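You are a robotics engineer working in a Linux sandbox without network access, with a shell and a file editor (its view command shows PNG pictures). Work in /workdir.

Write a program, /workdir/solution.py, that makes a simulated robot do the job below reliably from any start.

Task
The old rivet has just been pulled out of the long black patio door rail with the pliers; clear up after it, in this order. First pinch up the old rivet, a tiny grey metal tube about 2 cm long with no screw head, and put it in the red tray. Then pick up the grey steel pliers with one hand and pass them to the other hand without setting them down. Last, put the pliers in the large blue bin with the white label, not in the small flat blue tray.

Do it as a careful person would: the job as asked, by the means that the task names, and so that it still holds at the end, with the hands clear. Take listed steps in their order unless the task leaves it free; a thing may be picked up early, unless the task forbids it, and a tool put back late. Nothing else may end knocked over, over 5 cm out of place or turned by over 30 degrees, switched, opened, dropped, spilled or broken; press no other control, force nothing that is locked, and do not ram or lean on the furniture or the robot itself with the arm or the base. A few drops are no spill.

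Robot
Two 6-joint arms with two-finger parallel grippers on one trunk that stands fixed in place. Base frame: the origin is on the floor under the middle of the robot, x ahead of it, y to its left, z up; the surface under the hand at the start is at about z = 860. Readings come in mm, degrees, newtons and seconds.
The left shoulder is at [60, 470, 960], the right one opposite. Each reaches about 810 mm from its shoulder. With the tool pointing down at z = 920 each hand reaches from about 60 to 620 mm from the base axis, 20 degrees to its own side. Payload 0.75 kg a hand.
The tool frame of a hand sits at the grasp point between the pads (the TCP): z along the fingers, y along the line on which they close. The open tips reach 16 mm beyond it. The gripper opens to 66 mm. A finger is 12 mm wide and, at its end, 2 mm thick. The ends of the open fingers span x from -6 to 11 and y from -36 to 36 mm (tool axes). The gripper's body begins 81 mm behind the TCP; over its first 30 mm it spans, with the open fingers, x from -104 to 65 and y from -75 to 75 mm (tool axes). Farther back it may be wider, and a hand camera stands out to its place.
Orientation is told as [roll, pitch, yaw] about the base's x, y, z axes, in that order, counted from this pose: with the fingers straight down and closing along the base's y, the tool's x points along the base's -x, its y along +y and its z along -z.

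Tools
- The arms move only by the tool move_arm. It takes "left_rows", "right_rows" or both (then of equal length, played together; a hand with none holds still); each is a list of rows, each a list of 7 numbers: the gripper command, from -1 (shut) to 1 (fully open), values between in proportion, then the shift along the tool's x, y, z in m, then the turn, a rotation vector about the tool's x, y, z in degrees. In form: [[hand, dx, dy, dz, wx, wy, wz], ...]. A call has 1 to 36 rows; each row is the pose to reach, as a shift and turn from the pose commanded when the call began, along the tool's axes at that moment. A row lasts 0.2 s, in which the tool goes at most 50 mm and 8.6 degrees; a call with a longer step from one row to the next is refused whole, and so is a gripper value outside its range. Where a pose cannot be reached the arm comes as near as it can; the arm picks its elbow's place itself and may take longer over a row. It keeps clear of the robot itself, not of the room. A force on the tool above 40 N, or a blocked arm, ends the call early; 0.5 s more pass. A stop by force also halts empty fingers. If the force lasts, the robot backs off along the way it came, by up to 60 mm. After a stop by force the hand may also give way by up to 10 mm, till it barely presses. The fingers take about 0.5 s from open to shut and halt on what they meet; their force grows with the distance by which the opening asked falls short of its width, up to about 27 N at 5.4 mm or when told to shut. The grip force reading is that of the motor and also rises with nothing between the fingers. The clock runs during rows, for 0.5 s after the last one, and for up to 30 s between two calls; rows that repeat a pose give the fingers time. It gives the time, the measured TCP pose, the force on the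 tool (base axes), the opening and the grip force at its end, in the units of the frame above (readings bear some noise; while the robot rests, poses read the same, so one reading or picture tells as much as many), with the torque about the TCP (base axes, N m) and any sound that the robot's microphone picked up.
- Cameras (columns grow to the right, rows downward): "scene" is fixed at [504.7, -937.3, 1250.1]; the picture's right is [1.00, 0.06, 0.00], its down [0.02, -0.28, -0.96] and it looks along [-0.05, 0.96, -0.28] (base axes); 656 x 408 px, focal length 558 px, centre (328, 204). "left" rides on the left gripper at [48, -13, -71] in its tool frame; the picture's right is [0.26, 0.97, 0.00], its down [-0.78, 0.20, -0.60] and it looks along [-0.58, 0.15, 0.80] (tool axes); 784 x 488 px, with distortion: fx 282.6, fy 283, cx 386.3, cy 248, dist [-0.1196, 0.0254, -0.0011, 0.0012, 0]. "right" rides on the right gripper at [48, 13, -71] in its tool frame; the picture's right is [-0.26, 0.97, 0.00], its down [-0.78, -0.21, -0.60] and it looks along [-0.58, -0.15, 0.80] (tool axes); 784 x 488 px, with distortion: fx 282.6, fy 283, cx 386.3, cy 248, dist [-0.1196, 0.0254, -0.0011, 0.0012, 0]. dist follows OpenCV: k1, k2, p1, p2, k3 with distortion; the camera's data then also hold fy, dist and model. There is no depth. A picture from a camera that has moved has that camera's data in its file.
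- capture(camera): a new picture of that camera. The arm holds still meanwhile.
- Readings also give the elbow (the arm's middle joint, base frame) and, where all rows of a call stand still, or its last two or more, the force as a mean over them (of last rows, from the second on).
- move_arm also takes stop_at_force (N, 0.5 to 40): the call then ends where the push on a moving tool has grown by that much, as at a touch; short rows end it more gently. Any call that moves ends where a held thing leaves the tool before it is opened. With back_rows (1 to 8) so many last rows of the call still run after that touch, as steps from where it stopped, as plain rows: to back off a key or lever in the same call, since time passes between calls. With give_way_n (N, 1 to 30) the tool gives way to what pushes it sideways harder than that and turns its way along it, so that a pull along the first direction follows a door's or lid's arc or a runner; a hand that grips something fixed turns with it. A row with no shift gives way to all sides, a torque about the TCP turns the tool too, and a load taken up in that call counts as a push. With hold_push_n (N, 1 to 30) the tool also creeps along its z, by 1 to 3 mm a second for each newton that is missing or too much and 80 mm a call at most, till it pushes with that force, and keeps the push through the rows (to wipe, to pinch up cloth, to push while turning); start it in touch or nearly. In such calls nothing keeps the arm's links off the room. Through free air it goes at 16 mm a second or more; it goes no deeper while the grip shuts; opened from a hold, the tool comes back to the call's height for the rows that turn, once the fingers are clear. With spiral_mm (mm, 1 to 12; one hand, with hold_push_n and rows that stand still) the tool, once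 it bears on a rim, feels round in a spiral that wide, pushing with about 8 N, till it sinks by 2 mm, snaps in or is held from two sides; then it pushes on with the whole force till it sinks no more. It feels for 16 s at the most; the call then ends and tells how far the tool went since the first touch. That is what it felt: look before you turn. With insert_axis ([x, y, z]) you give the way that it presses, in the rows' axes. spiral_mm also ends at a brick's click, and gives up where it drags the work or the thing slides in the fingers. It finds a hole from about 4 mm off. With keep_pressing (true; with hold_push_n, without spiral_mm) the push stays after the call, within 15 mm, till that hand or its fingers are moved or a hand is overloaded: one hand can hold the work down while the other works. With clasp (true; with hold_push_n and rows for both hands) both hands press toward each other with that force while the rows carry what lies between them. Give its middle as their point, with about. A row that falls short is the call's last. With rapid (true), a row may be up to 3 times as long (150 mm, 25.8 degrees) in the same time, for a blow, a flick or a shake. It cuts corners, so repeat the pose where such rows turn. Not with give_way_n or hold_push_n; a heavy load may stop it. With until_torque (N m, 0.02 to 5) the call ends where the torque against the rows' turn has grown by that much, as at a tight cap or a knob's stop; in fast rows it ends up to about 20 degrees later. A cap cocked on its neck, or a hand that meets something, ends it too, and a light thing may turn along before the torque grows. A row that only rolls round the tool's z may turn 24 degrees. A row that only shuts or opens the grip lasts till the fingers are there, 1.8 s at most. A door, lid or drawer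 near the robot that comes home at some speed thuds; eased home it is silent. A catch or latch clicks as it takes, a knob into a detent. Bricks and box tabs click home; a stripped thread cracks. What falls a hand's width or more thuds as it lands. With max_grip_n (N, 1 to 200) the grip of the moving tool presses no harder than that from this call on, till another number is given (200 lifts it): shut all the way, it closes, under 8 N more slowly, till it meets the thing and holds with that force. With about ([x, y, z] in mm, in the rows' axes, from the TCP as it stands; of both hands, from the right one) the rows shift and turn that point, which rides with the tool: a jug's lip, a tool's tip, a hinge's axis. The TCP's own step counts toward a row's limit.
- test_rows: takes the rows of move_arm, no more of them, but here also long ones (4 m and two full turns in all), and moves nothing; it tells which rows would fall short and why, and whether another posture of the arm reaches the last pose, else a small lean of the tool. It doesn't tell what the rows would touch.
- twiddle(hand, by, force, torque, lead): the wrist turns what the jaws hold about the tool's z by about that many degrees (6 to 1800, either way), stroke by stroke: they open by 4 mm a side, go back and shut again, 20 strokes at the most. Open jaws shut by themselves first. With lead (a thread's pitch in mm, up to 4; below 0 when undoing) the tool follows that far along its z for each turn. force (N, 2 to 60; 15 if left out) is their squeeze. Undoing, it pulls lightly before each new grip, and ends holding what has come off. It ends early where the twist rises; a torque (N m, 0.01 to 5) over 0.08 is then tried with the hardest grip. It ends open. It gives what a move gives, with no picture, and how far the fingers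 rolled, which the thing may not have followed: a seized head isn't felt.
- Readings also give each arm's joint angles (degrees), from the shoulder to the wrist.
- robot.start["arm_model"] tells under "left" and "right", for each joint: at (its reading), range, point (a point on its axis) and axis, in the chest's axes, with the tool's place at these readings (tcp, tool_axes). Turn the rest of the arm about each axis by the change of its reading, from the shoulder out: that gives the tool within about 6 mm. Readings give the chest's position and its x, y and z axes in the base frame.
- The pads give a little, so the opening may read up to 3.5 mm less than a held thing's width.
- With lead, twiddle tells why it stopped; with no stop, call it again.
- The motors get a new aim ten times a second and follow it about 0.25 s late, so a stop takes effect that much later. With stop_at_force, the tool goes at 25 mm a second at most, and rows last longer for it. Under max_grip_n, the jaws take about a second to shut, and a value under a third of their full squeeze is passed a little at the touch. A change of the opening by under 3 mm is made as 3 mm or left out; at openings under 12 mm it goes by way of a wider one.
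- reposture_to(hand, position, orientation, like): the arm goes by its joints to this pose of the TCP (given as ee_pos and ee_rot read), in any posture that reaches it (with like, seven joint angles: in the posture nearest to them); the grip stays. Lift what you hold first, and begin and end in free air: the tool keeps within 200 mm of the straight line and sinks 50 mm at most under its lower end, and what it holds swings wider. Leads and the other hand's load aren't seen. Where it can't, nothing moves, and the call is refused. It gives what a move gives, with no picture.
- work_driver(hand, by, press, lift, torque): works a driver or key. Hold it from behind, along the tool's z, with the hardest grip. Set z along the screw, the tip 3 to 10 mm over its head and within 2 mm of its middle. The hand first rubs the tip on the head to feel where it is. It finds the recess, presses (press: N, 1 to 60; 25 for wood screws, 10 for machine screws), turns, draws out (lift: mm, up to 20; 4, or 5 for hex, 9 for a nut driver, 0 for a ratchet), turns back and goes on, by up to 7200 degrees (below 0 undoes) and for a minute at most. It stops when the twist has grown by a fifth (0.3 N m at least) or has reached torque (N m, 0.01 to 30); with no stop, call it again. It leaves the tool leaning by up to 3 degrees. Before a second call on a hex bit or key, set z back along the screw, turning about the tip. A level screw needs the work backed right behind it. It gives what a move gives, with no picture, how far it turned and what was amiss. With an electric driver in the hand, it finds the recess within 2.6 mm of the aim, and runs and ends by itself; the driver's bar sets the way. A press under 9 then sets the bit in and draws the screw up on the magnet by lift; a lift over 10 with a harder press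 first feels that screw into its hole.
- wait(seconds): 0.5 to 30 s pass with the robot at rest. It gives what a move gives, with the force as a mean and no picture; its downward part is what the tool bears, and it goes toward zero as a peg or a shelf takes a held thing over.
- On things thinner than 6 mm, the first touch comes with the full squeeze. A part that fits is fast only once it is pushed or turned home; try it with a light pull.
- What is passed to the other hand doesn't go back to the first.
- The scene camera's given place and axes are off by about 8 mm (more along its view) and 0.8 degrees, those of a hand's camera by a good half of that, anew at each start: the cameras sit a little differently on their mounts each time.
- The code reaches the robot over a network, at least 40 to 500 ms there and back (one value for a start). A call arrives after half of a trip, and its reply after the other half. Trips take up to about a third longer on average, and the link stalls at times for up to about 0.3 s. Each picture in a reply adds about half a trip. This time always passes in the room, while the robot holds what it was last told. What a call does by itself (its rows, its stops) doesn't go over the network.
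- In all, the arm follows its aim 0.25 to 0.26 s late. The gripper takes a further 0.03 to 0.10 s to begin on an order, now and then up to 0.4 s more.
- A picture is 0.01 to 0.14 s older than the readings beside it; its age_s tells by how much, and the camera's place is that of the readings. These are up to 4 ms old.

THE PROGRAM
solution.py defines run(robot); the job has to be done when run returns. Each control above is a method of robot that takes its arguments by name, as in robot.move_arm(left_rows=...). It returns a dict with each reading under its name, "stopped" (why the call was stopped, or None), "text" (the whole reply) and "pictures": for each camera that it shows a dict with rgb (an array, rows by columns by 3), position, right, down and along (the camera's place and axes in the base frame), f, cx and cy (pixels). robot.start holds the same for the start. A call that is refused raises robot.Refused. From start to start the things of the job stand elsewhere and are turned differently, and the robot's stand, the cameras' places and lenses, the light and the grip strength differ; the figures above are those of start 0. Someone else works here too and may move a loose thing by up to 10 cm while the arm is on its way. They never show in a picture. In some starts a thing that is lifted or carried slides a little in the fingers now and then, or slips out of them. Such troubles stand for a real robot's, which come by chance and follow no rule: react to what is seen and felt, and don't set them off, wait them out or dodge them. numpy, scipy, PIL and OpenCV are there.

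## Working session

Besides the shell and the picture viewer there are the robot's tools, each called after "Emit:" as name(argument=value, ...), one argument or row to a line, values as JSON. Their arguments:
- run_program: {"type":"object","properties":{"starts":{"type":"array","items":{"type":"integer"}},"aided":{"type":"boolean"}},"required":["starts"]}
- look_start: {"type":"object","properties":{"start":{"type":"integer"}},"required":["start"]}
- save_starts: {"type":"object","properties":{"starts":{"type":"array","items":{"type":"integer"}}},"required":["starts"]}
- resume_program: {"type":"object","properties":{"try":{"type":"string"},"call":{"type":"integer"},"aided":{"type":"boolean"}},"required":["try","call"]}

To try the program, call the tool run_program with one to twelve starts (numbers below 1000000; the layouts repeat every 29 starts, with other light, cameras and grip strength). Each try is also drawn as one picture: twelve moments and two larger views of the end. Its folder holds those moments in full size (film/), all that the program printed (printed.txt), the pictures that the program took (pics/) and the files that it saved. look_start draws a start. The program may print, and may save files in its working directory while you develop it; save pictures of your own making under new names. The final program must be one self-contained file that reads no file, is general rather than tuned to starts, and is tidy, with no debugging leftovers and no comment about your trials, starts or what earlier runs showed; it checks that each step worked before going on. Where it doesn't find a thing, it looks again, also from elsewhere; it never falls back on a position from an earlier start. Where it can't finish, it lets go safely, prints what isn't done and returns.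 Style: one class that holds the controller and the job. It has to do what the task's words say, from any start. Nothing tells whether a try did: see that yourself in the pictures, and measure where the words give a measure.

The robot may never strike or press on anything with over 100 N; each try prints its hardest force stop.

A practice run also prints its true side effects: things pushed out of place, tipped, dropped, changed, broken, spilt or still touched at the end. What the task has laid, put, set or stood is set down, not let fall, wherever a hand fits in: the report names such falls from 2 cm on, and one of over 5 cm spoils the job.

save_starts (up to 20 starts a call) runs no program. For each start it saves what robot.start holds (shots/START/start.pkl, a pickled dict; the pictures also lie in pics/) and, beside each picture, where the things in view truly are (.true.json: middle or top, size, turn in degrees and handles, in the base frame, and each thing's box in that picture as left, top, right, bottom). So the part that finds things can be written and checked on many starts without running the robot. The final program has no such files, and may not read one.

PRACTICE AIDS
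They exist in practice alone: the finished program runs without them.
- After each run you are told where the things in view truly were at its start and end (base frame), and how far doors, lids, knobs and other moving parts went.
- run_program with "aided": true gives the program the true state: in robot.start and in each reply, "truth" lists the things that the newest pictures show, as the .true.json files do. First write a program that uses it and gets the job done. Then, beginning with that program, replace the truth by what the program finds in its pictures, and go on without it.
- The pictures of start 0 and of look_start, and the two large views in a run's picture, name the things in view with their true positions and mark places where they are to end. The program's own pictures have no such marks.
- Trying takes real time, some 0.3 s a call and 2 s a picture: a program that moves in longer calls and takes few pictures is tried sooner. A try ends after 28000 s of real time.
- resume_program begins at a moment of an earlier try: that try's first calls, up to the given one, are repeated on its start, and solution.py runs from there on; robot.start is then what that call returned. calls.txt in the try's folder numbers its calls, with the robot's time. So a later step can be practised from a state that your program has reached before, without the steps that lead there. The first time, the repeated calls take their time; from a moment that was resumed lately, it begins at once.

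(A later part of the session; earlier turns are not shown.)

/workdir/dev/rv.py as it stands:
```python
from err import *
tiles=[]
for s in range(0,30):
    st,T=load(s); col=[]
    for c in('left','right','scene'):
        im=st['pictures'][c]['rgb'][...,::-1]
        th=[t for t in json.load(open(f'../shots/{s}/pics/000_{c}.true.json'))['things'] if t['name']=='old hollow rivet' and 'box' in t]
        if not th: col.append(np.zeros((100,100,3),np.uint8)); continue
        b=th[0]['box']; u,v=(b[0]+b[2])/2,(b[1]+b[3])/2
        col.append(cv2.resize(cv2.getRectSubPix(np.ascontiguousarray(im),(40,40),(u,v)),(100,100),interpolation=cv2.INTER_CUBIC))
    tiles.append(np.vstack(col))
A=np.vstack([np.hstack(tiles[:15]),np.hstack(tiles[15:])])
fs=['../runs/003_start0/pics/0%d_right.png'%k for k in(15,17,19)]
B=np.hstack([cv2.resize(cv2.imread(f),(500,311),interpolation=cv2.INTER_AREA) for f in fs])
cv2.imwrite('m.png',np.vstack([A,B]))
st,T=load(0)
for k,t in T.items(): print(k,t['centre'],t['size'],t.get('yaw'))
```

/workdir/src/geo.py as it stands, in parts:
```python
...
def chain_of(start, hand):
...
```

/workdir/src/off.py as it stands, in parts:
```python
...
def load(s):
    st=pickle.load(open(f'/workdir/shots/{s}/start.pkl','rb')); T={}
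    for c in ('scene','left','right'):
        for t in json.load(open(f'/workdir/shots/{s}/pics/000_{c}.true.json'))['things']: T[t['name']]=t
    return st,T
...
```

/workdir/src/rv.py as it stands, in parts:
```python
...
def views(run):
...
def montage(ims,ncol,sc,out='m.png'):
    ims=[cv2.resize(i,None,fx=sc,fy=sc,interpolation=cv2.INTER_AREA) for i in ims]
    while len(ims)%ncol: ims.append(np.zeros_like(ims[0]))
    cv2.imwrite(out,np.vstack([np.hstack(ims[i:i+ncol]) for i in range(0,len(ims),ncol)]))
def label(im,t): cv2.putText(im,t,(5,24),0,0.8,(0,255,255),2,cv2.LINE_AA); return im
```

View /workdir/runs/009_start17/film.png

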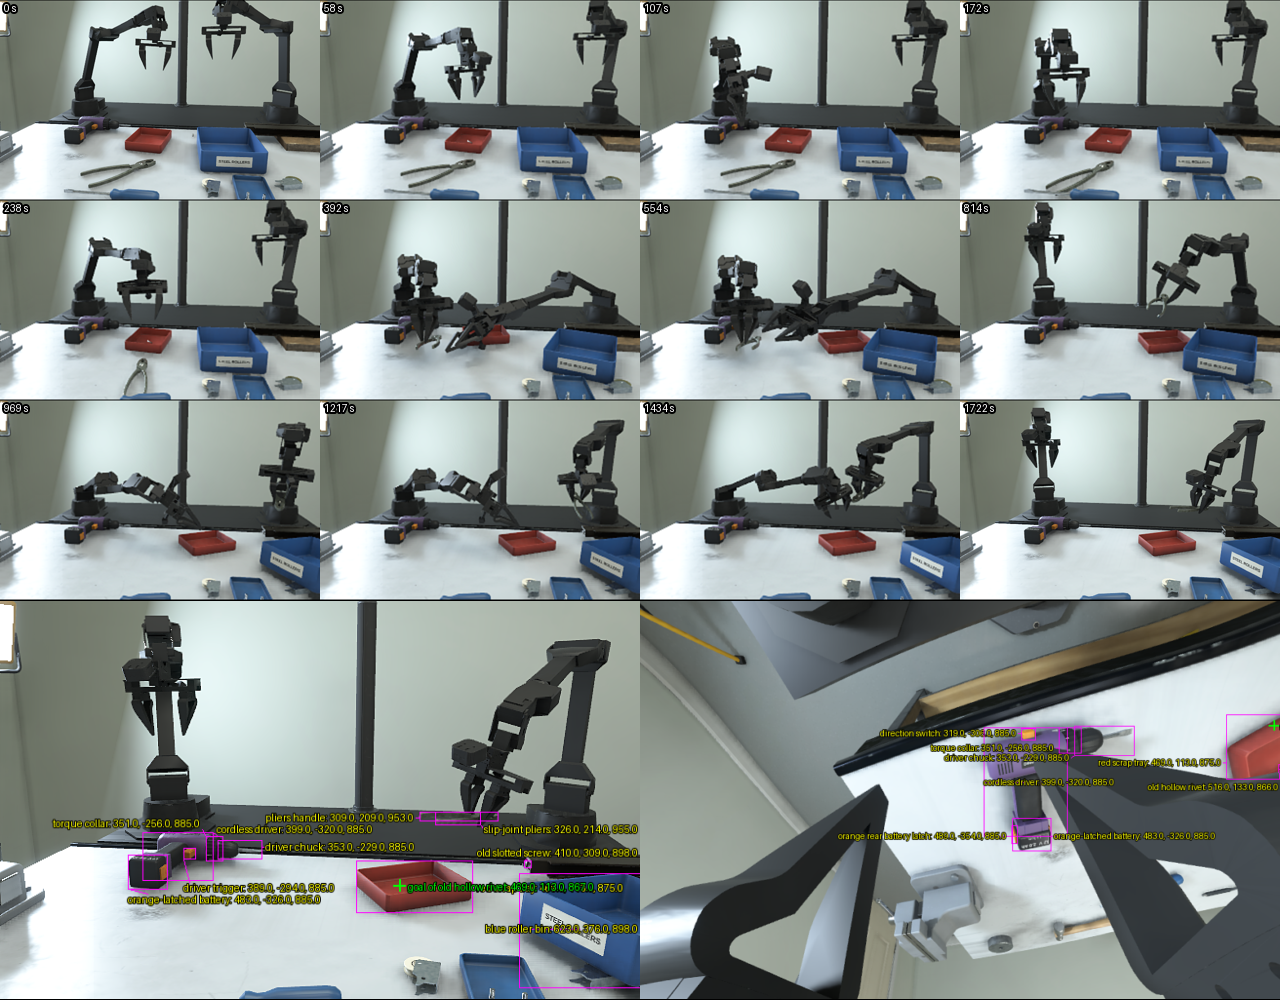

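```bash
cd /workdir/src; awk '{n=substr($1,2)+0; if((n>=44&&n<=51)||(n>=59&&n<=68)||(n>=93&&n<=101)||(n>=113&&n<=122)||(n>=131&&n<=139))print}' ../runs/009_start17/log.txt | grep "move r" | sed 's/  */ /g; s/move r t//; s/w 6[56].[0-9]*/w/' | cut -c1-125; python3 - <<'EOF'
from off import *
st,T=load(17); c=chain_of(st,'right'); print(c)
for q3 in (10,15,20,24,28,32,36,40):
    b=np.radians(q3-c.crook); s=np.sqrt(c.upper**2+c.fore**2+2*c.upper*c.fore*np.cos(b)); print(q3,round(np.degrees(b)),round(s,1),'lever',round(c.upper*c.fore*np.sin(b)/s))
EOF
cat > t10.py <<'EOF'
from rv import *
ims=[]
V=views('009_start17')
for v in V:
    if v['call'] in (31,34,42,44,59,93): ims.append(label(np.ascontiguousarray(v['picture']['rgb'][...,::-1]),v['name']))
montage(ims,3,0.65)
EOF
python3 t10.py
```

```text
[45]  114.40 [655.7, -144.8, 887.5] [-29.3, -14.0, 111.7] F [-30.1, -14.2, -2.0] w 24.10 g 0.00 
[46]  115.50 [656.9, -144.0, 887.2] [-29.5, -14.0, 111.8] F [-31.0, -13.8, 0.1] w 24.30 g 0.40 
[47]  116.60 [657.5, -143.7, 887.3] [-29.7, -14.0, 111.8] F [-20.2, -10.4, 6.0] w 24.50 g 1.00 
[48]  117.70 [658.6, -143.0, 887.2] [-30.0, -14.0, 111.8] F [-8.5, -5.0, 9.0] w 24.50 g 0.70 
[49]  118.80 [660.9, -142.4, 887.5] [-31.0, -14.2, 111.8] F [16.5, 5.7, 13.5] w 24.70 g 1.90 
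[50]  120.50 [662.2, -141.6, 886.3] [-31.7, -14.0, 112.4] F [21.1, 9.5, 11.5] w 7.40 g 32.90 
[51]  122.70 [661.9, -140.2, 936.8] [-31.6, -14.0, 112.1] F [13.7, 5.6, 5.9] w 0.00 g 26.10 stopped in row 7 (right hand): th
[60]  146.10 [691.9, -165.4, 883.1] [-33.6, 21.4, 123.1] F [-29.5, -17.3, -1.0] w 23.90 g 0.10 
[61]  147.20 [692.6, -165.2, 881.4] [-33.5, 21.4, 123.1] F [-25.6, -14.6, 1.9] w 23.90 g 0.40 
[62]  148.30 [693.5, -164.9, 881.5] [-33.8, 21.4, 123.0] F [-28.7, -15.8, 2.8] w 24.10 g 0.50 
[63]  149.40 [696.3, -163.4, 881.4] [-34.2, 21.5, 123.0] F [-30.6, -16.8, 3.8] w 24.10 g 1.00 
[64]  150.50 [697.6, -162.7, 881.3] [-34.5, 21.5, 122.8] F [-29.9, -15.8, 5.7] w 24.10 g 0.30 
[65]  151.60 [699.0, -162.3, 881.2] [-34.7, 21.5, 122.8] F [-31.3, -14.7, 8.3] w 24.10 g 0.80 
[66]  152.70 [700.8, -160.9, 881.3] [-35.4, 21.9, 122.7] F [18.0, 11.7, 8.3] w 24.10 g 0.40 
[67]  154.40 [702.4, -160.1, 881.3] [-36.2, 21.6, 122.1] F [23.6, 14.4, 6.9] w 6.10 g 32.80 
[68]  156.20 [699.0, -163.9, 879.9] [-36.3, 21.6, 121.8] F [-15.1, -9.8, 1.3] w 0.00 g 25.40 stopped in row 5 (right hand): t
[94]  217.10 [703.5, -110.2, 886.6] [36.6, -31.1, -32.3] F [-30.7, -18.7, 0.8] w 23.80 g 0.00 
[95]  218.20 [705.4, -109.1, 886.6] [36.9, -31.2, -32.5] F [-31.0, -17.5, 2.7] w 23.80 g 0.10 
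[96]  219.30 [707.0, -108.3, 886.4] [37.1, -31.3, -32.6] F [-30.0, -16.9, 3.6] w 23.80 g 0.00 
[97]  220.40 [708.4, -107.4, 886.5] [37.4, -31.5, -32.6] F [-29.2, -17.0, 5.8] w 23.80 g 0.20 
[98]  221.50 [709.6, -106.8, 886.5] [37.6, -31.6, -32.8] F [-27.8, -15.8, 7.4] w 23.80 g 0.10 
[99]  222.60 [711.5, -105.5, 886.6] [38.8, -32.2, -33.3] F [23.2, 14.4, 7.7] w 23.80 g 0.00 
[100]  224.30 [712.1, -106.2, 886.1] [39.0, -32.2, -33.5] F [18.5, 11.5, 4.8] w 7.60 g 33.40 
[101]  226.30 [712.6, -105.9, 910.5] [39.5, -32.4, -33.6] F [8.0, 3.9, 1.5] w 0.00 g 25.80 stopped in row 6 (right hand): the
[113]  252.40 [624.5, -66.8, 882.0] [9.0, -33.8, -0.8] F [-28.0, -21.8, -1.2] w 53.80 g 0.00 
[114]  253.60 [625.1, -66.4, 882.1] [9.1, -33.9, -0.9] F [-22.1, -16.1, 2.8] w 53.80 g 0.10 
[115]  254.70 [625.5, -66.2, 882.1] [9.2, -33.9, -0.9] F [-25.2, -18.7, 4.4] w 54.00 g 0.40 
[116]  255.80 [627.0, -65.1, 881.8] [9.4, -34.2, -1.0] F [-27.1, -19.8, 5.9] w 54.20 g 1.20 
[117]  256.90 [628.5, -64.0, 882.0] [9.7, -34.5, -1.1] F [-28.0, -19.4, 8.3] w 54.20 g 0.80 
[118]  258.00 [629.8, -62.8, 882.3] [10.0, -35.1, -1.2] F [17.2, 16.6, 7.4] w 54.20 g 0.50 
[119]  259.70 [630.8, -62.9, 881.6] [10.1, -35.3, -1.2] F [17.2, 14.7, 4.4] w 28.10 g 33.80 
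[120]  266.00 [585.4, -161.9, 884.1] [10.4, -35.3, -1.4] F [11.7, 9.1, -1.4] w 27.70 g 32.70 
[121]  267.50 [585.9, -163.0, 884.3] [10.0, -35.6, -1.2] F [11.5, 7.1, 0.6] w 27.70 g 33.10 
[122]  269.00 [585.4, -162.7, 884.1] [10.2, -35.4, -1.4] F [1.7, 0.8, -2.4] w 41.80 g 0.00 
[131]  294.60 [655.6, -169.1, 893.8] [-7.8, 29.1, 174.8] F [19.2, 11.0, 2.5] w 23.90 g 0.00 
[133]  297.00 [664.6, -166.8, 877.9] [-8.0, 29.2, 174.8] F [-31.1, -15.7, -0.3] w 23.90 g 0.60 
[134]  298.10 [664.9, -166.7, 877.8] [-8.0, 29.2, 174.9] F [-28.8, -14.5, 3.7] w 24.10 g 0.50 
[135]  299.20 [666.2, -166.0, 877.8] [-8.4, 29.4, 174.8] F [-29.3, -14.8, 4.0] w 24.10 g 0.60 
[136]  300.30 [667.4, -165.5, 877.6] [-8.6, 29.6, 174.7] F [-23.6, -10.3, 8.3] w 24.10 g 0.60 
[137]  301.40 [668.6, -164.6, 878.0] [-8.9, 29.9, 174.6] F [14.9, 7.9, 3.7] w 23.90 g 0.10 
[138]  303.10 [669.3, -164.9, 877.5] [-9.0, 30.3, 174.7] F [23.8, 13.3, 6.7] w 6.50 g 32.50 
[139]  307.20 [666.3, -166.6, 973.1] [-10.1, 31.9, 174.9] F [10.5, 5.8, 0.1] w 6.50 g 32.40 
namespace(shoulder=array([  59.9, -470. ,  959.9]), upper=np.float64(305.8546730481469), fore=np.float64(300.0273709487466), reach=602.0, hand=np.float64(199.72128078985477), crook=np.float64(11.204578467304351), sign=array([1., 1., 1., 1., 1., 1.]), limits=array([[-175.,  175.],
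       [-104.,   70.],
       [   2.,  178.],
       [-175.,  175.],
       [-105.,  126.],
       [-175.,  175.]]))
10 -1 605.8 lever -3
15 4 605.5 lever 10
20 9 604.1 lever 23
24 13 602.1 lever 34
28 17 599.4 lever 44
32 21 595.9 lever 55
36 25 591.8 lever 65
40 29 586.9 lever 75
```

View /workdir/src/m.png

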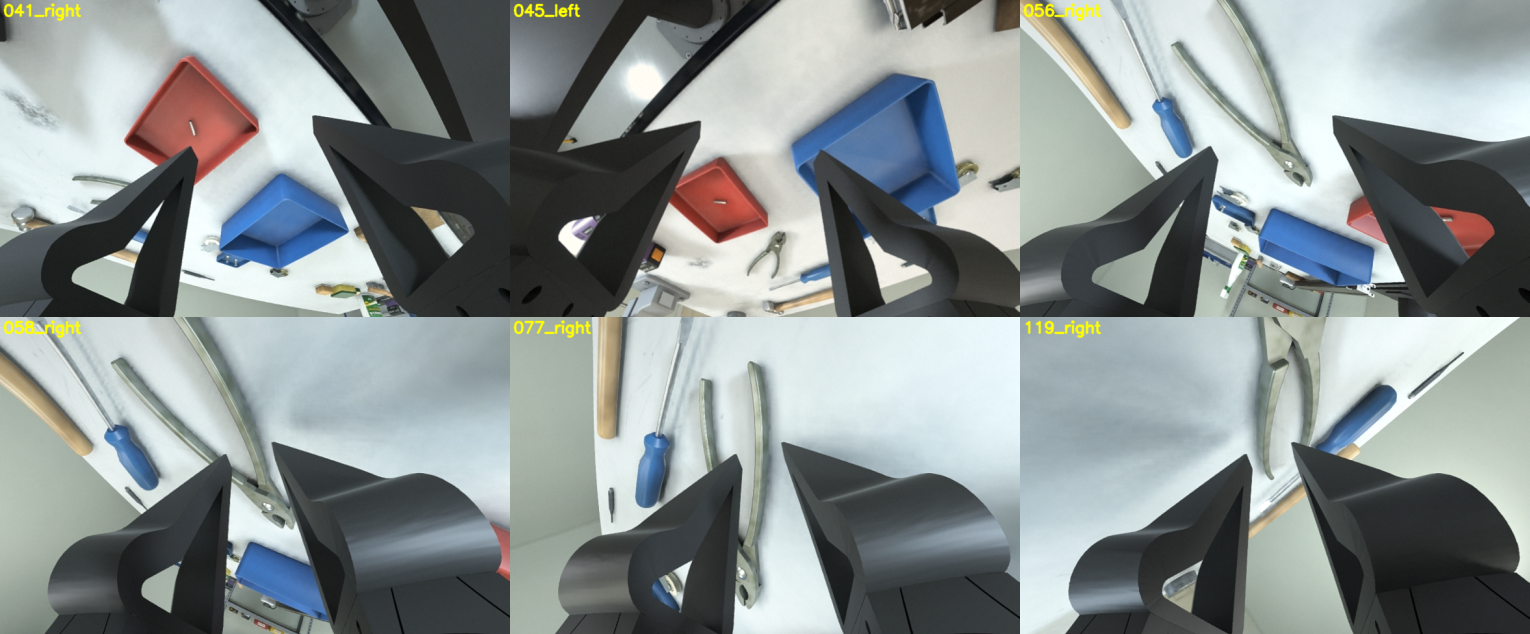

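```bash
cd /workdir/src; wc -l *.py; cat geo.py; cat plan.py
```

```text
     5 build.py
   584 ctl.py
    54 dbg.py
    14 fake.py
   152 geo.py
    28 off.py
     8 off2.py
    40 pl_off.py
    80 plan.py
    26 rv.py
    15 rvd.py
   362 see.py
   341 see_old.py
    20 t1.py
     6 t10.py
     8 t11.py
    16 t2.py
    13 t3.py
    16 t4.py
     8 t5.py
    20 t6.py
     6 t7.py
    30 t8.py
    22 t9.py
  1874 total
"""Clear the bench: old rivet into the red tray, pliers from hand to hand and into the blue bin.

Lengths are in mm and angles in degrees. A pose is a 4 x 4 matrix, in the base frame unless said otherwise.
"""
from itertools import product
from types import SimpleNamespace as Rec

import cv2
import numpy as np
from numpy.linalg import inv, norm
from scipy.ndimage import map_coordinates
from scipy.optimize import least_squares
from scipy.spatial.transform import Rotation

BENCH_Z = 860.0
FULL_OPENING = 66.0
TIP = np.array([2.7, 0.0, 16.4])
JOINTS = [0, 1, 3, 4, 5, 6]
WRIST_REACH = 602.0
UP = np.array([0.0, 0.0, 1.0])


# Geometry

def unit(v):
    v = np.asarray(v, float)
    return v / np.maximum(norm(v, axis=-1, keepdims=True), 1e-9)


def pose(axes=np.eye(3), place=(0, 0, 0)):
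    axes, place = np.asarray(axes, float), np.asarray(place, float)
    out = np.zeros(np.broadcast_shapes(axes.shape[:-2], place.shape[:-1]) + (4, 4))
    out[..., :3, :3], out[..., :3, 3], out[..., 3, 3] = axes, place, 1
    return out


def vector(x, y, z):
    return np.stack(np.broadcast_arrays(x, y, z), -1).astype(float)


def shift(x=0, y=0, z=0):
    return pose(place=vector(x, y, z))


def spin(x=0, y=0, z=0):
    return pose(Rotation.from_rotvec(vector(x, y, z), degrees=True).as_matrix())


def nudge(six):
    return shift(*six[:3]) @ spin(*six[3:6])


def place_of(frame):
    return frame[..., :3, 3]


def turn_of(frame):
    return Rotation.from_matrix(frame[..., :3, :3]).as_rotvec(degrees=True)


def yaw_of(frame):
    return np.degrees(np.arctan2(frame[..., 1, 0], frame[..., 0, 0]))


def carry(frame, points):
    return points @ np.swapaxes(frame[..., :3, :3], -1, -2) + (place_of(frame) if frame.ndim == 2 else place_of(frame)[:, None])


def levelled(frame, z=BENCH_Z):
    return shift(frame[0, 3], frame[1, 3], z) @ spin(z=yaw_of(frame))


def grid(**ranges):
    """All combinations of the given values, one flat array per name."""
    columns = np.array(list(product(*ranges.values())), float).T
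    return Rec(**dict(zip(ranges, columns)))


DOWN = spin(y=180)
TIP_TO_TOOL = shift(*-TIP)


def read_pose(reply, hand):
    axes = Rotation.from_euler('xyz', reply[hand + '_ee_rot'], degrees=True).as_matrix()
    return pose(axes, reply[hand + '_ee_pos']) @ DOWN


# Arm kinematics

def chain_of(start, hand):
    model = start['arm_model'][hand]
    chest = pose(np.array(start['chest axes']).T, start['chest position'])
    points = carry(chest, np.array(model['point'])[JOINTS])
    upper, fore = points[2] - points[1], points[4] - points[2]
    side = np.sign(model['axis'][0][2])
    return Rec(shoulder=points[1], upper=norm(upper), fore=norm(fore), reach=WRIST_REACH,
               hand=norm(carry(chest, np.array(model['tcp'])) - points[4]),
               crook=model['at'][JOINTS[2]] - np.degrees(np.arccos(unit(upper) @ unit(fore))),
               sign=np.array([side, 1, 1, side, 1, side]), limits=np.array(model['range'], float)[JOINTS])


def euler(order, *angles):
    return Rotation.from_euler(order, np.stack(angles, -1), degrees=True).as_matrix()


def forward(chain, joints):
    q = np.moveaxis(joints * chain.sign, -1, 0)
    upper, fore = euler('ZY', q[0], q[1] + chain.crook), euler('ZY', q[0], q[1] + q[2])
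    tool = fore @ euler('ZYZ', *q[3:])
    return pose(tool, chain.shoulder + chain.upper * upper[..., 2] + chain.fore * fore[..., 2] + chain.hand * tool[..., 2])


def inverse(chain, tool):
    """Joint angles for tool poses, and the room that is left to the arm's limits (below 0: out of reach)."""
    wrist = place_of(tool) - chain.hand * tool[..., :3, 2] - chain.shoulder
    span, a, b = norm(wrist, axis=-1), chain.upper, chain.fore
    bend = np.arccos(np.clip((span ** 2 - a * a - b * b) / (2 * a * b), -1, 1))
    lean = np.arctan2(norm(wrist[..., :2], axis=-1), wrist[..., 2]) - np.arctan2(b * np.sin(bend), a + b * np.cos(bend))
    swing = np.arctan2(wrist[..., 1], wrist[..., 0])
    m = np.swapaxes(euler('ZY', np.degrees(swing), np.degrees(lean + bend)), -1, -2) @ tool[..., :3, :3]
    q = np.stack([swing, lean, bend, np.arctan2(m[..., 1, 2], m[..., 0, 2]), np.arccos(np.clip(m[..., 2, 2], -1, 1)),
                  np.arctan2(m[..., 2, 1], -m[..., 2, 0])], -1)
    q = (np.degrees(q) + [0, -chain.crook, chain.crook, 0, 0, 0]) * chain.sign
    slack = np.minimum(q - chain.limits[:, 0], chain.limits[:, 1] - q)[..., [0, 1, 3, 4, 5]].min(-1)
    return q, np.minimum(chain.reach - span, 2 * np.minimum(slack - 3, q[..., 4] - 8))


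def within_reach(chain, tool):
    """The same fingertip places, with the tool leant toward the shoulder as far as the arm's length demands."""
    tip = tool[..., :3, :3] @ TIP + place_of(tool)
    back, home = place_of(tool) - chain.hand * tool[..., :3, 2] - tip, chain.shoulder - tip
    a, b = norm(back, axis=-1), norm(home, axis=-1)
    angle = np.arccos(np.clip((unit(back) * unit(home)).sum(-1), -1, 1))
    allowed = np.arccos(np.clip((a * a + b * b - chain.reach ** 2) / (2 * a * b), -1, 1))
    turn = unit(np.cross(back, home)) * np.degrees(np.maximum(angle - allowed, 0))[..., None]
    return pose(place=tip) @ spin(*turn.T) @ pose(place=-tip) @ tool


def turned(axes, frame):
    """A frame turned where it stands."""
    return pose(axes @ frame[..., :3, :3], place_of(frame))


def apart(a, b):
    """The level distance between two frames."""
    return norm((place_of(a) - place_of(b))[..., :2], axis=-1)


def tilt_of(frame):
    return np.degrees(np.arccos(np.clip(frame[..., 2, 2], -1, 1)))


from see import *
# Planning

WORK_AREA = shift(550, -50, BENCH_Z)
MAP_HALF, MAP_STEP = 500, 5.0
SURVEY_SPOTS = [(400, -40), (400, 110), (420, -220), (600, -280), (620, -80), (600, 110), (760, -200)]
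TRAVEL_HEIGHT = 110.0
RIVET_OPENING = 22.0
RIVET_WIDTHS, HANDLE_WIDTHS, BODY_WIDTHS = (1.5, 7.5), (3.0, 12.0), (20.0, 44.0)
EMPTY_WIDTH = 1.2
# The opening that fingers across both halves read, and the place along the pliers that goes with it.
BODY_TAPER = ((23, 26, 31, 34, 39), (-21, -26, -34, -39, -55))
# Kinds of grasp: places along the pliers with the best first, sides (0: across both halves), largest roll, opening.
PLIERS_GRASPS = {'handle': ((-76, -84, -92, -100), (-1, 1), 32, 24.0), 'balance': ((-36,), (0,), 8, 58.0),
                 'head': ((-10, 10), (0,), 8, 54.0), 'handle end': ((-115, -135), (-1, 1), 32, 24.0)}
TAKE_AT, TAKE_DEPTH = -31.0, 9.0
FLIP = spin(x=180)


def hand_points(width):
    """Points along the edges of the fingers, the gripper's body and its cameras, in the tool's frame."""
    lines = [[(x0, y0, 16.5), (x1, y1, -30), (x2, y2, -52), (x2, y2, -81)] for x0, y0, x1, y1, x2, y2 in
             ((7.7, 2.2, 17, 22.5, 27, 28), (-2.2, 2.2, -19, 22.5, -27, 28), (7.7, 0, 17, 5, 27, 7), (-2.2, 0, -19, 5, -27, 7))]
    finger = np.concatenate([np.vstack([line[0], along_edges(line, 12)[0]]) for line in lines])
    blocks = [((-30, 30), (-75, 75), -81), ((-30, 30), (-75, 75), -130), ((35, 63), (-28, 28), -74), ((-104, 65), (-32, 32), -92),
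              ((-104, 65), (-32, 32), -130)]
    body = [along_edges([(x[i], y[j], z) for i, j in ((0, 0), (0, 1), (1, 1), (1, 0), (0, 0))], 16)[0] for x, y, z in blocks]
    body += [[(x[i], y[j], z) for i, j in product((0, 1), repeat=2)] for x, y, z in blocks]
    return np.concatenate([finger_points(finger, -1, width), finger_points(finger, 1, width), *body])


def pliers_points(hinge=0):
    flat = np.concatenate(pliers_polygons(hinge))
    return np.pad(flat, ((0, 0), (0, 1)), constant_values=-PLIERS_THICKNESS / 2)


def box_gap(box, size, points, within=False):
    """How far points stay from a box's walls and rim, from outside or from within."""
    local = carry(inv(box), points)
    over = np.abs(local[..., :2]) - size[:2] / 2 + 7.5
    side = norm(np.maximum(over, 0), axis=-1) + np.minimum(over.max(-1), 0) - 7.5
    side, above = -side - BOX_WALL if within else side, local[..., 2] - size[2]
    return np.where((side > 0) & (above > 0), np.hypot(side, above), np.maximum(side, above))


def lack(value, wanted, scale):
    return (np.maximum(wanted - value, 0) / scale) ** 2


def leaning(yaw, pitch, roll):
    """A tool whose fingertips stand at the origin; at a yaw of 0 its camera is on the side of -x."""
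    return spin(z=yaw) @ spin(y=pitch) @ spin(x=roll) @ DOWN @ TIP_TO_TOOL


def fingertips(width):
    return np.array([(x, side * (width / 2 + 2.2), TIP[2]) for x in (-2.2, 7.7) for side in (-1, 1)])


def on_ground(tools, width):
    """Tools raised so that the lowest corner of their fingertips is at z = 0."""
    return shift(z=-carry(tools, fingertips(width))[..., 2].min(-1)) @ tools


def grip_line(x, side, hinge):
    """The frame of a handle's middle line at x (side 0: of the line between the halves), in the frame of the pliers."""
    marks, offsets = [-134, -114, -94, -74, -54], [22.5, 23.0, 21.8, 19.2, 15.4]
    slope = (np.interp(x + 4, marks, offsets) - np.interp(x - 4, marks, offsets)) / 8
    return spin(z=-side * hinge / 2) @ shift(x, side * np.interp(x, marks, offsets)) @ spin(z=side * np.degrees(slope))


def body_holds(yaw, pitch):
    """Poses of the pliers in the frame of a tool whose fingers lie across both halves."""
    return inv(shift(TAKE_AT) @ leaning(yaw, pitch, 0) @ shift(z=TAKE_DEPTH))


def diagonals():
    """The four ways in which the pliers fit on the bin's floor, in the bin's frame."""
    return spin(z=np.array([53.0, 127.0, 233.0, 307.0])) @ shift(-PLIERS_MIDDLE + 8, 0, BOX_WALL + PLIERS_THICKNESS / 2)
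```

```bash
cd /workdir/src; cat see.py
```

```text
from geo import *
# Shapes. A finger's y counts outward from half the opening.

FINGER_EDGES = [((7.7, 0.1, 16.6), (-2.15, 0.0, 16.4), np.linspace(0.2, 0.8, 5)),
                ((-2.15, 0.0, 16.4), (-26.44, 6.73, -50.0), np.linspace(0.03, 0.9, 20)),
                ((16.91, 22.33, -30.0), (7.72, 2.18, 16.0), np.linspace(0.15, 0.96, 16))]
FINGER_PARTS = [np.array([(7.7, 0, 16.5), (-2.2, 0, 16.5), (7.7, 2.2, 16.5), (-2.2, 2.2, 16.5), (17, 22.5, -30),
                          (-19, 22.5, -30), (18, 5.5, -38), (-26.6, 6.8, -52), (-26.6, 27, -52), (19, 26, -40)]),
                np.array([(x, y, z) for y in (6.5, 28) for x, z in
                          ((18, -37), (23, -42.5), (26, -46.5), (27, -51), (25.5, -55), (20, -66), (-26, -66), (-26.6, -52))])]
BOXES = {'tray': np.array([150.0, 120.0, 30.0]), 'bin': np.array([170.0, 200.0, 60.0])}
BOX_WALL = 3.0
RIVET_SIZE = np.array([23.0, 5.0])

# One half of the shut pliers, counter-clockwise, with the bolt at the origin and x toward the jaws.
PLIERS_EDGES = [[(41.5, 0.5), (41.8, 3)],
                [(41.5, 3.2), (36.2, 7), (29.5, 10.2), (22, 12.6), (13, 13.9), (-5, 13.9)],
                [(-33.2, -5), (-54, -12.4), (-74.1, -16.4), (-94, -19.1), (-114, -20.4), (-133.9, -20), (-152.9, -18.3)],
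                [(-157.2, -20.7), (-157.2, -22.3)],
                [(-152.8, -22.3), (-133.9, -25.1), (-114, -25.6), (-94.1, -24.5), (-74.1, -22), (-54.1, -18.4),
                 (-31.9, -12.7), (-20, -12.9), (-8, -13.5)],
                [(16.3, 3.9), (22, 5.9), (27, 4.2)],
                [(31, 0.3), (40.5, 0.3)]]
PLIERS_THICKNESS = 8.0
PLIERS_BLOCKS = [np.array(list(product(x, (-y, y), (-9, 9)))) for x, y in (((20, 44), 11), ((-30, 25), 16), ((-160, -30), 24))]
PLIERS_MIDDLE = -58.0
PLIERS_BALANCE = -42.0


def finger_points(points, side, width):
    return (points + [0, width / 2, 0]) * [1, side, 1]


def along_edges(corners, gap):
    """Points spread along a polyline, and its direction at each."""
    points, ways = [], []
    for a, b in zip(corners, corners[1:]):
        a, b = np.array(a, float), np.array(b, float)
        count = max(int(norm(b - a) / gap), 3)
        points.append(a + (np.arange(count)[:, None] + 0.5) / count * (b - a))
        ways.append(np.tile(unit(b - a), (count, 1)))
    return np.concatenate(points), np.concatenate(ways)


def box_corners(size, radius=7.5):
    angles = np.radians([quarter + part for quarter in (0, 90, 180, 270) for part in (0, 45, 90)])
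    signs = np.repeat([(1, 1), (-1, 1), (-1, -1), (1, -1)], 3, 0)
    ring = signs * (size[:2] / 2 - radius) + radius * np.column_stack([np.cos(angles), np.sin(angles)])
    return np.array([(x, y, z) for z in (2.0, size[2]) for x, y in ring])


def box_outline(size, camera):
    """The silhouette of a box seen from a camera pose given in the box's frame."""
    corners = box_corners(size)
    seen = carry(inv(camera), corners)
    hull = cv2.convexHull((seen[:, :2] / np.maximum(seen[:, 2:], 5)).astype(np.float32), returnPoints=False).ravel()
    points, ways = along_edges(corners[np.r_[hull, hull[0]]], 3.0)
    return points, ways, points - [0, 0, size[2] / 2], np.zeros_like(points)


def pliers_outline(hinge, camera):
    """The silhouette of the pliers, and how far each of its points moves as the hinge opens by a degree."""
    points, ways = (np.concatenate(part) for part in zip(*(along_edges(edge, 2.5) for edge in PLIERS_EDGES)))
    lapped = (points[:, 0] > -31) & (points[:, 0] < 11)
    points, ways = (carry(spin(z=hinge / 2), np.pad(part, ((0, 0), (0, 1)))) for part in (points, ways))
    out, opening = np.cross(ways, UP), np.cross(UP, points) * np.radians(0.5)
    halves = []
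    for flip in (np.ones(3), np.array([1, -1, -1])):
        eye = place_of(camera) * flip
        lower = (((eye - points) * out).sum(1) > 0) == (eye[2] > 0)
        height = np.where(lower, np.where(lapped, 0, -0.5), 0.5) * PLIERS_THICKNESS
        halves.append(np.array([points + height[:, None] * UP, ways, out, opening]) * flip)
    return np.concatenate(halves, 1)


def pliers_polygons(hinge):
    half = np.concatenate(PLIERS_EDGES[:5] + [[(11, -12), (11, 0)]] + PLIERS_EDGES[5:])
    half = carry(spin(z=hinge / 2), np.pad(half, ((0, 0), (0, 1))))[:, :2]
    return [half, half * [1, -1]]


def rectangle(size):
    return [np.array([(1, 1), (-1, 1), (-1, -1), (1, -1)]) * np.asarray(size[:2]) / 2]


# Pictures

def lens_of(picture):
    return Rec(focal=np.array([picture['f'], picture.get('fy', picture['f'])]), centre=np.array([picture['cx'], picture['cy']]),
               dist=np.array(picture.get('dist', np.zeros(5)), float), shape=picture['rgb'].shape[:2])


def camera_of(picture):
    u, _, v = np.linalg.svd(np.column_stack([picture['right'], picture['down'], picture['along']]))
    return pose(u @ v, picture['position'])


def to_pixels(lens, points):
    x, y = (np.clip(points[..., k] / np.maximum(points[..., 2], 1e-3), -4, 4) for k in (0, 1))
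    k1, k2, p1, p2, k3 = lens.dist
    r = x * x + y * y
    gain = 1 + r * (k1 + r * (k2 + r * k3))
    bent = np.stack([x * gain + 2 * p1 * x * y + p2 * (r + 2 * x * x), y * gain + p1 * (r + 2 * y * y) + 2 * p2 * x * y], -1)
    return bent * lens.focal + lens.centre


def disc(radius):
    return cv2.getStructuringElement(cv2.MORPH_ELLIPSE, (2 * radius + 1,) * 2)


def sample(image, pixels):
    return map_coordinates(image, [pixels[..., 1], pixels[..., 0]], order=1, mode='nearest')


def project(view, points):
    """The pixels of points, and whether the picture shows them clear of the fingers."""
    seen = carry(inv(view.camera), points)
    pixels = to_pixels(view.lens, seen)
    inside = ((pixels > 3) & (pixels < np.array(view.lens.shape[::-1]) - 4)).all(-1)
    ahead = seen[..., 2] > np.maximum(15, 0.4 * norm(seen[..., :2], axis=-1))
    return pixels, inside & ahead & (sample(view.hidden, pixels) < 0.5)


def cover(lens, camera, parts):
    """The pixels that convex parts take up in a camera's picture."""
    mask = np.zeros(lens.shape, np.uint8)
    for part in parts:
        seen = carry(inv(camera), part)
        seen = seen[seen[:, 2] > 2]
        hull = cv2.convexHull((seen[:, :2] / seen[:, 2:]).astype(np.float32))[:, 0]
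        border = np.concatenate([np.linspace(a, b, 60) for a, b in zip(hull, np.roll(hull, -1, 0))])
        pixels = to_pixels(lens, np.pad(border, ((0, 0), (0, 1)), constant_values=1))
        cv2.fillPoly(mask, [np.round(np.clip(pixels, -3000, 3000)).astype(np.int32)], 1)
    return mask.astype(np.float32)


def make_view(picture, tool, mount, width, held=()):
    """A picture with its maps: how red, blue and olive each pixel is, and its log brightness."""
    lens = lens_of(picture)
    rgb = cv2.GaussianBlur(picture['rgb'].astype(np.float32), (0, 0), 0.9) + 4
    fingers = [finger_points(part, side, width) for side, part in product((-1, 1), FINGER_PARTS)]
    hidden, grey = cv2.dilate(cover(lens, mount, [*fingers, *held]), disc(4)), rgb.mean(2)
    plain = (hidden < 0.5) & (np.ptp(rgb, axis=2) < 0.25 * grey)
    white = np.median(rgb[plain & (grey >= np.median(grey[plain]))], 0) if plain.any() else np.full(3, 128, np.float32)
    rgb *= white.mean() / white
    red, green, blue = cv2.split(rgb)
    olive = np.log(green) - 0.35 * np.log(red) - 0.65 * np.log(blue)
    lit = np.clip((rgb.max(2) - 25) / 20, 0, 1)
    redness = (red - green) / (red + green) - 2 * np.maximum(np.abs(green - blue) / (green + blue) - 0.15, 0)
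    blueness = (blue - red) / (blue + red) - 2 * np.maximum((red - green) / (red + green), 0)
    view = Rec(lens=lens, tool=tool, camera=tool @ mount, hidden=hidden, light=np.log(grey),
               tray=np.clip((redness - 0.09) / 0.18, 0, 1) * lit, bin=np.clip((blueness - 0.1) / 0.14, 0, 1) * lit,
               olive=np.clip(olive / 0.09, -0.3, 1.3) * lit)
    odd = (grey < 0.35 * white.mean()) | (np.ptp(rgb, axis=2) > 0.4 * grey)
    view.clutter = (odd & (view.tray < 0.3) & (view.bin < 0.3)).astype(np.float32)
    return view


def peer_into(view, box, size):
    """A view cut down to what shows through the opening of a box."""
    rim = box_corners(size - [2 * BOX_WALL, 2 * BOX_WALL, 0])[12:]
    return Rec(**{**vars(view), 'hidden': np.maximum(view.hidden, 1 - cover(view.lens, view.camera, [carry(box, rim)]))})


def strongest_edges(image, pixels, normals, reach):
    """Along each normal, the place where the image falls most steeply, and by how much."""
    steps = np.linspace(-reach, reach, 41)
    spots = pixels[:, None] + steps[:, None] * normals[:, None]
    drop = sample(image, spots - normals[:, None]) - sample(image, spots + normals[:, None])
    best = (drop * (1 - 0.4 * (steps / reach) ** 2 * (reach > 3))).argmax(1)
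    rows = np.arange(len(best))
    return spots[rows, best], drop[rows, best] * (best > 0) * (best < len(steps) - 1)


def calibrate_mount(picture, mount, width):
    """The camera's true pose on the gripper, from the edges of the fingers, and the share of them that fit."""
    lens, points, ahead, sides = lens_of(picture), [], [], []
    for side, (a, b, parts) in product((-1, 1), FINGER_EDGES):
        for store, offset in ((points, 0), (ahead, 0.01)):
            store.append(finger_points(a + (parts[:, None] + offset) * np.subtract(b, a), side, width))
        sides += [side] * len(parts)
    points, ahead, sides = np.concatenate(points), np.concatenate(ahead), np.array(sides)

    def outline(camera):
        pixels = to_pixels(lens, carry(inv(camera), points))
        way = unit(to_pixels(lens, carry(inv(camera), ahead)) - pixels)
        return pixels, way[..., ::-1] * [-1, 1] * sides[:, None]

    def mounted(six):
        return shift(*six[:3]) @ mount @ spin(*six[3:])

    dark = -cv2.GaussianBlur(picture['rgb'].mean(2).astype(np.float32), (0, 0), 0.8)
    trial = grid(x=np.arange(-13, 14), y=np.arange(-13, 14), z=np.arange(-16, 17, 2))
    pixels, normals = outline(shift(trial.x, trial.y, trial.z) @ mount)
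    root = np.sqrt(-dark)
    best = np.clip(sample(root, pixels + 3 * normals) - sample(root, pixels - 3 * normals), -2, 3).sum(1).argmax()
    six = np.array([trial.x[best], trial.y[best], trial.z[best], 0, 0, 0])
    for reach in (7, 4, 2):
        edges, drop = strongest_edges(dark, *outline(mounted(six)), reach)

        def misfit(six):
            pixels, normals = outline(mounted(six))
            return np.r_[((edges - pixels) * normals).sum(1) * (drop > 8) / 0.3, six / [4, 4, 5, 0.45, 0.45, 0.45]]

        fit = least_squares(misfit, six, loss='cauchy')
        six = fit.x
    return mounted(six), ((drop > 8) & (np.abs(fit.fun[:-6]) < 2)).reshape(2, -1).mean(1).min()


def flatten(view, image, plane, half, step):
    """An image as it lies on a plane, seen square on, and where the picture shows that plane."""
    ticks = np.arange(-(half // step), half // step + 1) * step
    pixels, seen = project(view, carry(plane, vector(ticks[None], ticks[:, None], 0)))
    return cv2.remap(image, pixels.astype(np.float32), None, cv2.INTER_LINEAR), seen


def match_shape(evidence, step, polygons, band, yaws, radius=np.inf, count=1):
    """The best places for a shape on a map that is 1 where it fits, -1 where not and 0 where unknown."""
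    half = int((max(norm(p, axis=1).max() for p in polygons) + band) / step) + 2
    scores = []
    for yaw in yaws:
        inside = np.zeros((2 * half + 1,) * 2, np.uint8)
        for polygon in polygons:
            turned = polygon @ spin(z=yaw)[:2, :2].T / step + half
            cv2.fillPoly(inside, [np.round(turned * 16).astype(np.int32)], 1, shift=4)
        around = cv2.dilate(inside, disc(round(band / step))) - inside
        stencil = (inside / inside.sum() - around / around.sum()) / 2
        scores.append(cv2.filter2D(evidence.astype(np.float32), -1, stencil, borderType=cv2.BORDER_CONSTANT))
    ticks = (np.arange(len(evidence)) - len(evidence) // 2) * step
    x, y = np.meshgrid(ticks, ticks)
    best, turn = np.where(np.hypot(x, y) <= radius, np.max(scores, 0), -1), np.argmax(scores, 0)
    found = []
    for _ in range(count):
        at = np.unravel_index(best.argmax(), best.shape)
        found.append((float(best[at]), shift(x[at], y[at]) @ spin(z=yaws[turn[at]])))
        best[np.hypot(x - x[at], y - y[at]) < half * step] = -1
    return found


def fit_outline(view, image, outline, frame, hinge, doubt, reaches):
    """Move a model until its silhouette lies on the edges of an image.

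    doubt tells how far the frame may be off in height and in tilt about the point under the hand.
    """
    pivot = shift(*carry(inv(frame), place_of(view.tool))[:2])
    spread = np.array([40, 40, doubt[0], doubt[1], doubt[1], 8, 6])
    change = np.zeros(7)

    def moved(change):
        return frame @ pivot @ nudge(change) @ inv(pivot)

    for reach in reaches:
        now, opened = moved(change), change[6]
        points, ways, out, opening = outline(hinge + opened, inv(now) @ view.camera)
        pixels, shown = project(view, carry(now, points))
        normals = unit(project(view, carry(now, points + 0.1 * ways))[0] - pixels)[:, ::-1] * [1, -1]
        normals *= np.sign(((project(view, carry(now, points + 0.1 * unit(out)))[0] - pixels) * normals).sum(1))[:, None]
        edges, drop = strongest_edges(image, pixels, normals, reach)
        good = shown & (drop > 0.12) & (sample(view.hidden, edges + 2 * normals) < 0.5)
        slack = np.hypot(1, 0.4 * view.lens.focal[0] / norm(points - place_of(inv(now) @ view.camera), axis=1))

        def misfit(change):
            seen = carry(inv(view.camera) @ moved(change), points + (change[6] - opened) * opening)
            return ((edges - to_pixels(view.lens, seen)) * normals).sum(1) / slack

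        for _ in range(4):
            gaps = misfit(change)
            slopes = np.column_stack([(misfit(change + step) - gaps) / 0.01 for step in 0.01 * np.eye(7)])
            weights = good / (1 + (3 * gaps / reach) ** 2) / max(reach, 2) ** 2
            change -= np.linalg.solve(slopes.T @ (weights[:, None] * slopes) + np.diag(spread ** -2.0),
                                      slopes.T @ (weights * gaps) + change / spread ** 2)
    close = good & (np.abs(misfit(change)) < 1.3)
    return Rec(pose=moved(change), hinge=hinge + change[6], shown=shown.mean(), fit=close.sum() / max(shown.sum(), 1))


def find_box(view, kind, plane, radius, doubt=(4, 2.5)):
    """The tray or the bin within a radius of a plane's origin, or None."""
    size, step, image = BOXES[kind], 4.0, getattr(view, kind)
    (low, low_seen), (high, high_seen) = (flatten(view, image, plane @ shift(z=z), radius + 150, step) for z in (4, size[2]))
    evidence = np.where(low_seen & (low < 0.5) | high_seen & (high < 0.5), -1, 1.0 * high_seen)
    score, spot = match_shape(evidence, step, rectangle(size), 20, np.arange(0, 180, 5), radius)[0]
    if score < 0.25:
        return None
    box = fit_outline(view, image, lambda _, camera: box_outline(size, camera), plane @ spot, 0, doubt, (24, 14, 8, 4, 2))
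    box.score = score
    return box if box.fit > 0.6 and box.fit * box.shown > 0.28 else None


def find_pliers(view, frames, radius, turn=180, hinges=(2, 11), doubt=(4, 2.5)):
    """The pliers within a radius and a turn of one of the frames where they are expected, or None."""
    trials, step, yaws = [], 2.0, np.arange(-turn, turn + 1, 5)
    for frame in frames:
        plane = frame @ shift(PLIERS_MIDDLE)
        olive, seen = flatten(view, view.olive, plane, radius + 120, step)
        for hinge in hinges:
            polygons = [polygon - [PLIERS_MIDDLE, 0] for polygon in pliers_polygons(hinge)]
            score, spot = match_shape((2 * np.clip(olive, 0, 1) - 1) * seen, step, polygons, 8, yaws, radius)[0]
            trials.append((score, hinge, plane @ spot @ shift(-PLIERS_MIDDLE)))
    fits = []
    for score, hinge, guess in sorted(trials, key=lambda trial: -trial[0])[:3]:
        if score > 0.12:
            scale = 150 / max(norm(place_of(guess) - place_of(view.camera)), 100)
            fit = fit_outline(view, view.olive, pliers_outline, guess, hinge, doubt, (max(10 * scale, 4), max(6 * scale, 3), 3, 2, 2))
            fit.score = score
            fits += [fit] if fit.fit > 0.55 and fit.shown > 0.35 else []
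    return max(fits, key=lambda fit: fit.fit * fit.shown, default=None)


def speck_in_tray(view, tray):
    """Whether something that is not red shows on the tray's floor."""
    size = BOXES['tray']
    red, seen = flatten(peer_into(view, tray, size), view.tray, tray @ shift(z=BOX_WALL + RIVET_SIZE[1] / 2), 80, 1.0)
    y, x = np.abs(np.indices(red.shape) - len(red) // 2)
    floor = (x < size[0] / 2) & (y < size[1] / 2) & (cv2.erode(seen.astype(np.uint8), disc(2)) > 0)
    return (floor & (red < 0.5)).sum() > 0.25 * RIVET_SIZE.prod()


def find_rivets(view, plane, radius):
    """Small bars that stand out from an even ground near a plane's origin, the likeliest first."""
    plane = plane @ shift(z=RIVET_SIZE[1] / 2)
    light, seen = flatten(view, view.light, plane, radius + 25, 1.0)
    busy = cv2.morphologyEx(light, cv2.MORPH_GRADIENT, disc(2))
    evidence = (2 * np.clip((busy - 0.05) / 0.15, 0, 1) - 1) * cv2.erode(seen.astype(np.uint8), np.ones((5, 5)))
    rivets = []
    for score, spot in match_shape(evidence, 1.0, rectangle(RIVET_SIZE + 2.5), 6, np.arange(0, 180, 10), radius, 12):
        rivet = measure_rivet(view, plane @ spot) if score > 0.35 else None
        if rivet:
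            rivet.score = score
            rivets.append(rivet)
    return sorted(rivets, key=lambda rivet: rivet.crowd + abs(rivet.length - RIVET_SIZE[0]) / 30 - rivet.score / 2)


def measure_rivet(view, frame):
    """Centre and turn a frame on the sharp edges of a small bar; None unless it is grey, stands alone and has the rivet's size."""
    step, half = 0.33, 22
    for _ in range(3):
        light, seen = flatten(view, view.light, frame, half, step)
        y, x = (np.indices(light.shape) - len(light) // 2) * step
        slope = np.hypot(*np.gradient(cv2.GaussianBlur(light, (0, 0), 1))) * seen
        window = seen & (np.abs(x) < 16) & (np.abs(y) < 6.5)
        if window.sum() < 2000:
            return None
        slope /= np.percentile(slope[window], 95) + 1e-6
        weight = np.clip(slope - 0.35, 0, 0.3) * window
        points = np.column_stack([x[weight > 0], y[weight > 0]])
        if len(points) < 20:
            return None
        moments = np.cov(points.T, aweights=weight[weight > 0])
        turn = spin(z=np.degrees(np.arctan2(2 * moments[0, 1], moments[0, 0] - moments[1, 1])) / 2)
        low, high = np.percentile(points @ turn[:2, :2], (1, 99), axis=0)
        frame = frame @ turn @ shift(*(low + high) / 2)
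    blur = 3 * norm(place_of(frame) - place_of(view.camera)) / view.lens.focal[0]
    length, width = high - low - blur
    ends = max((slope[(side * x > 14 + blur) & (np.abs(y) < 5)] > 0.4).mean() for side in (-1, 1))
    sides = sorted((slope[(side * y > 6 + blur) & (np.abs(y) < 14) & (np.abs(x) < 18)] > 0.4).mean() for side in (-1, 1))
    middle = project(view, carry(frame, vector(np.linspace(-8, 8, 9), 0, 0)))[0]
    colour = max(sample(view.tray, middle).mean(), sample(view.bin, middle).mean())
    if 18 < length < 28 and 2.5 < width < 8.5 and ends < 0.08 and sides[0] < 0.03 and colour < 0.75:
        return Rec(pose=frame, length=length, width=width, crowd=ends + sides[1])
    return None
```

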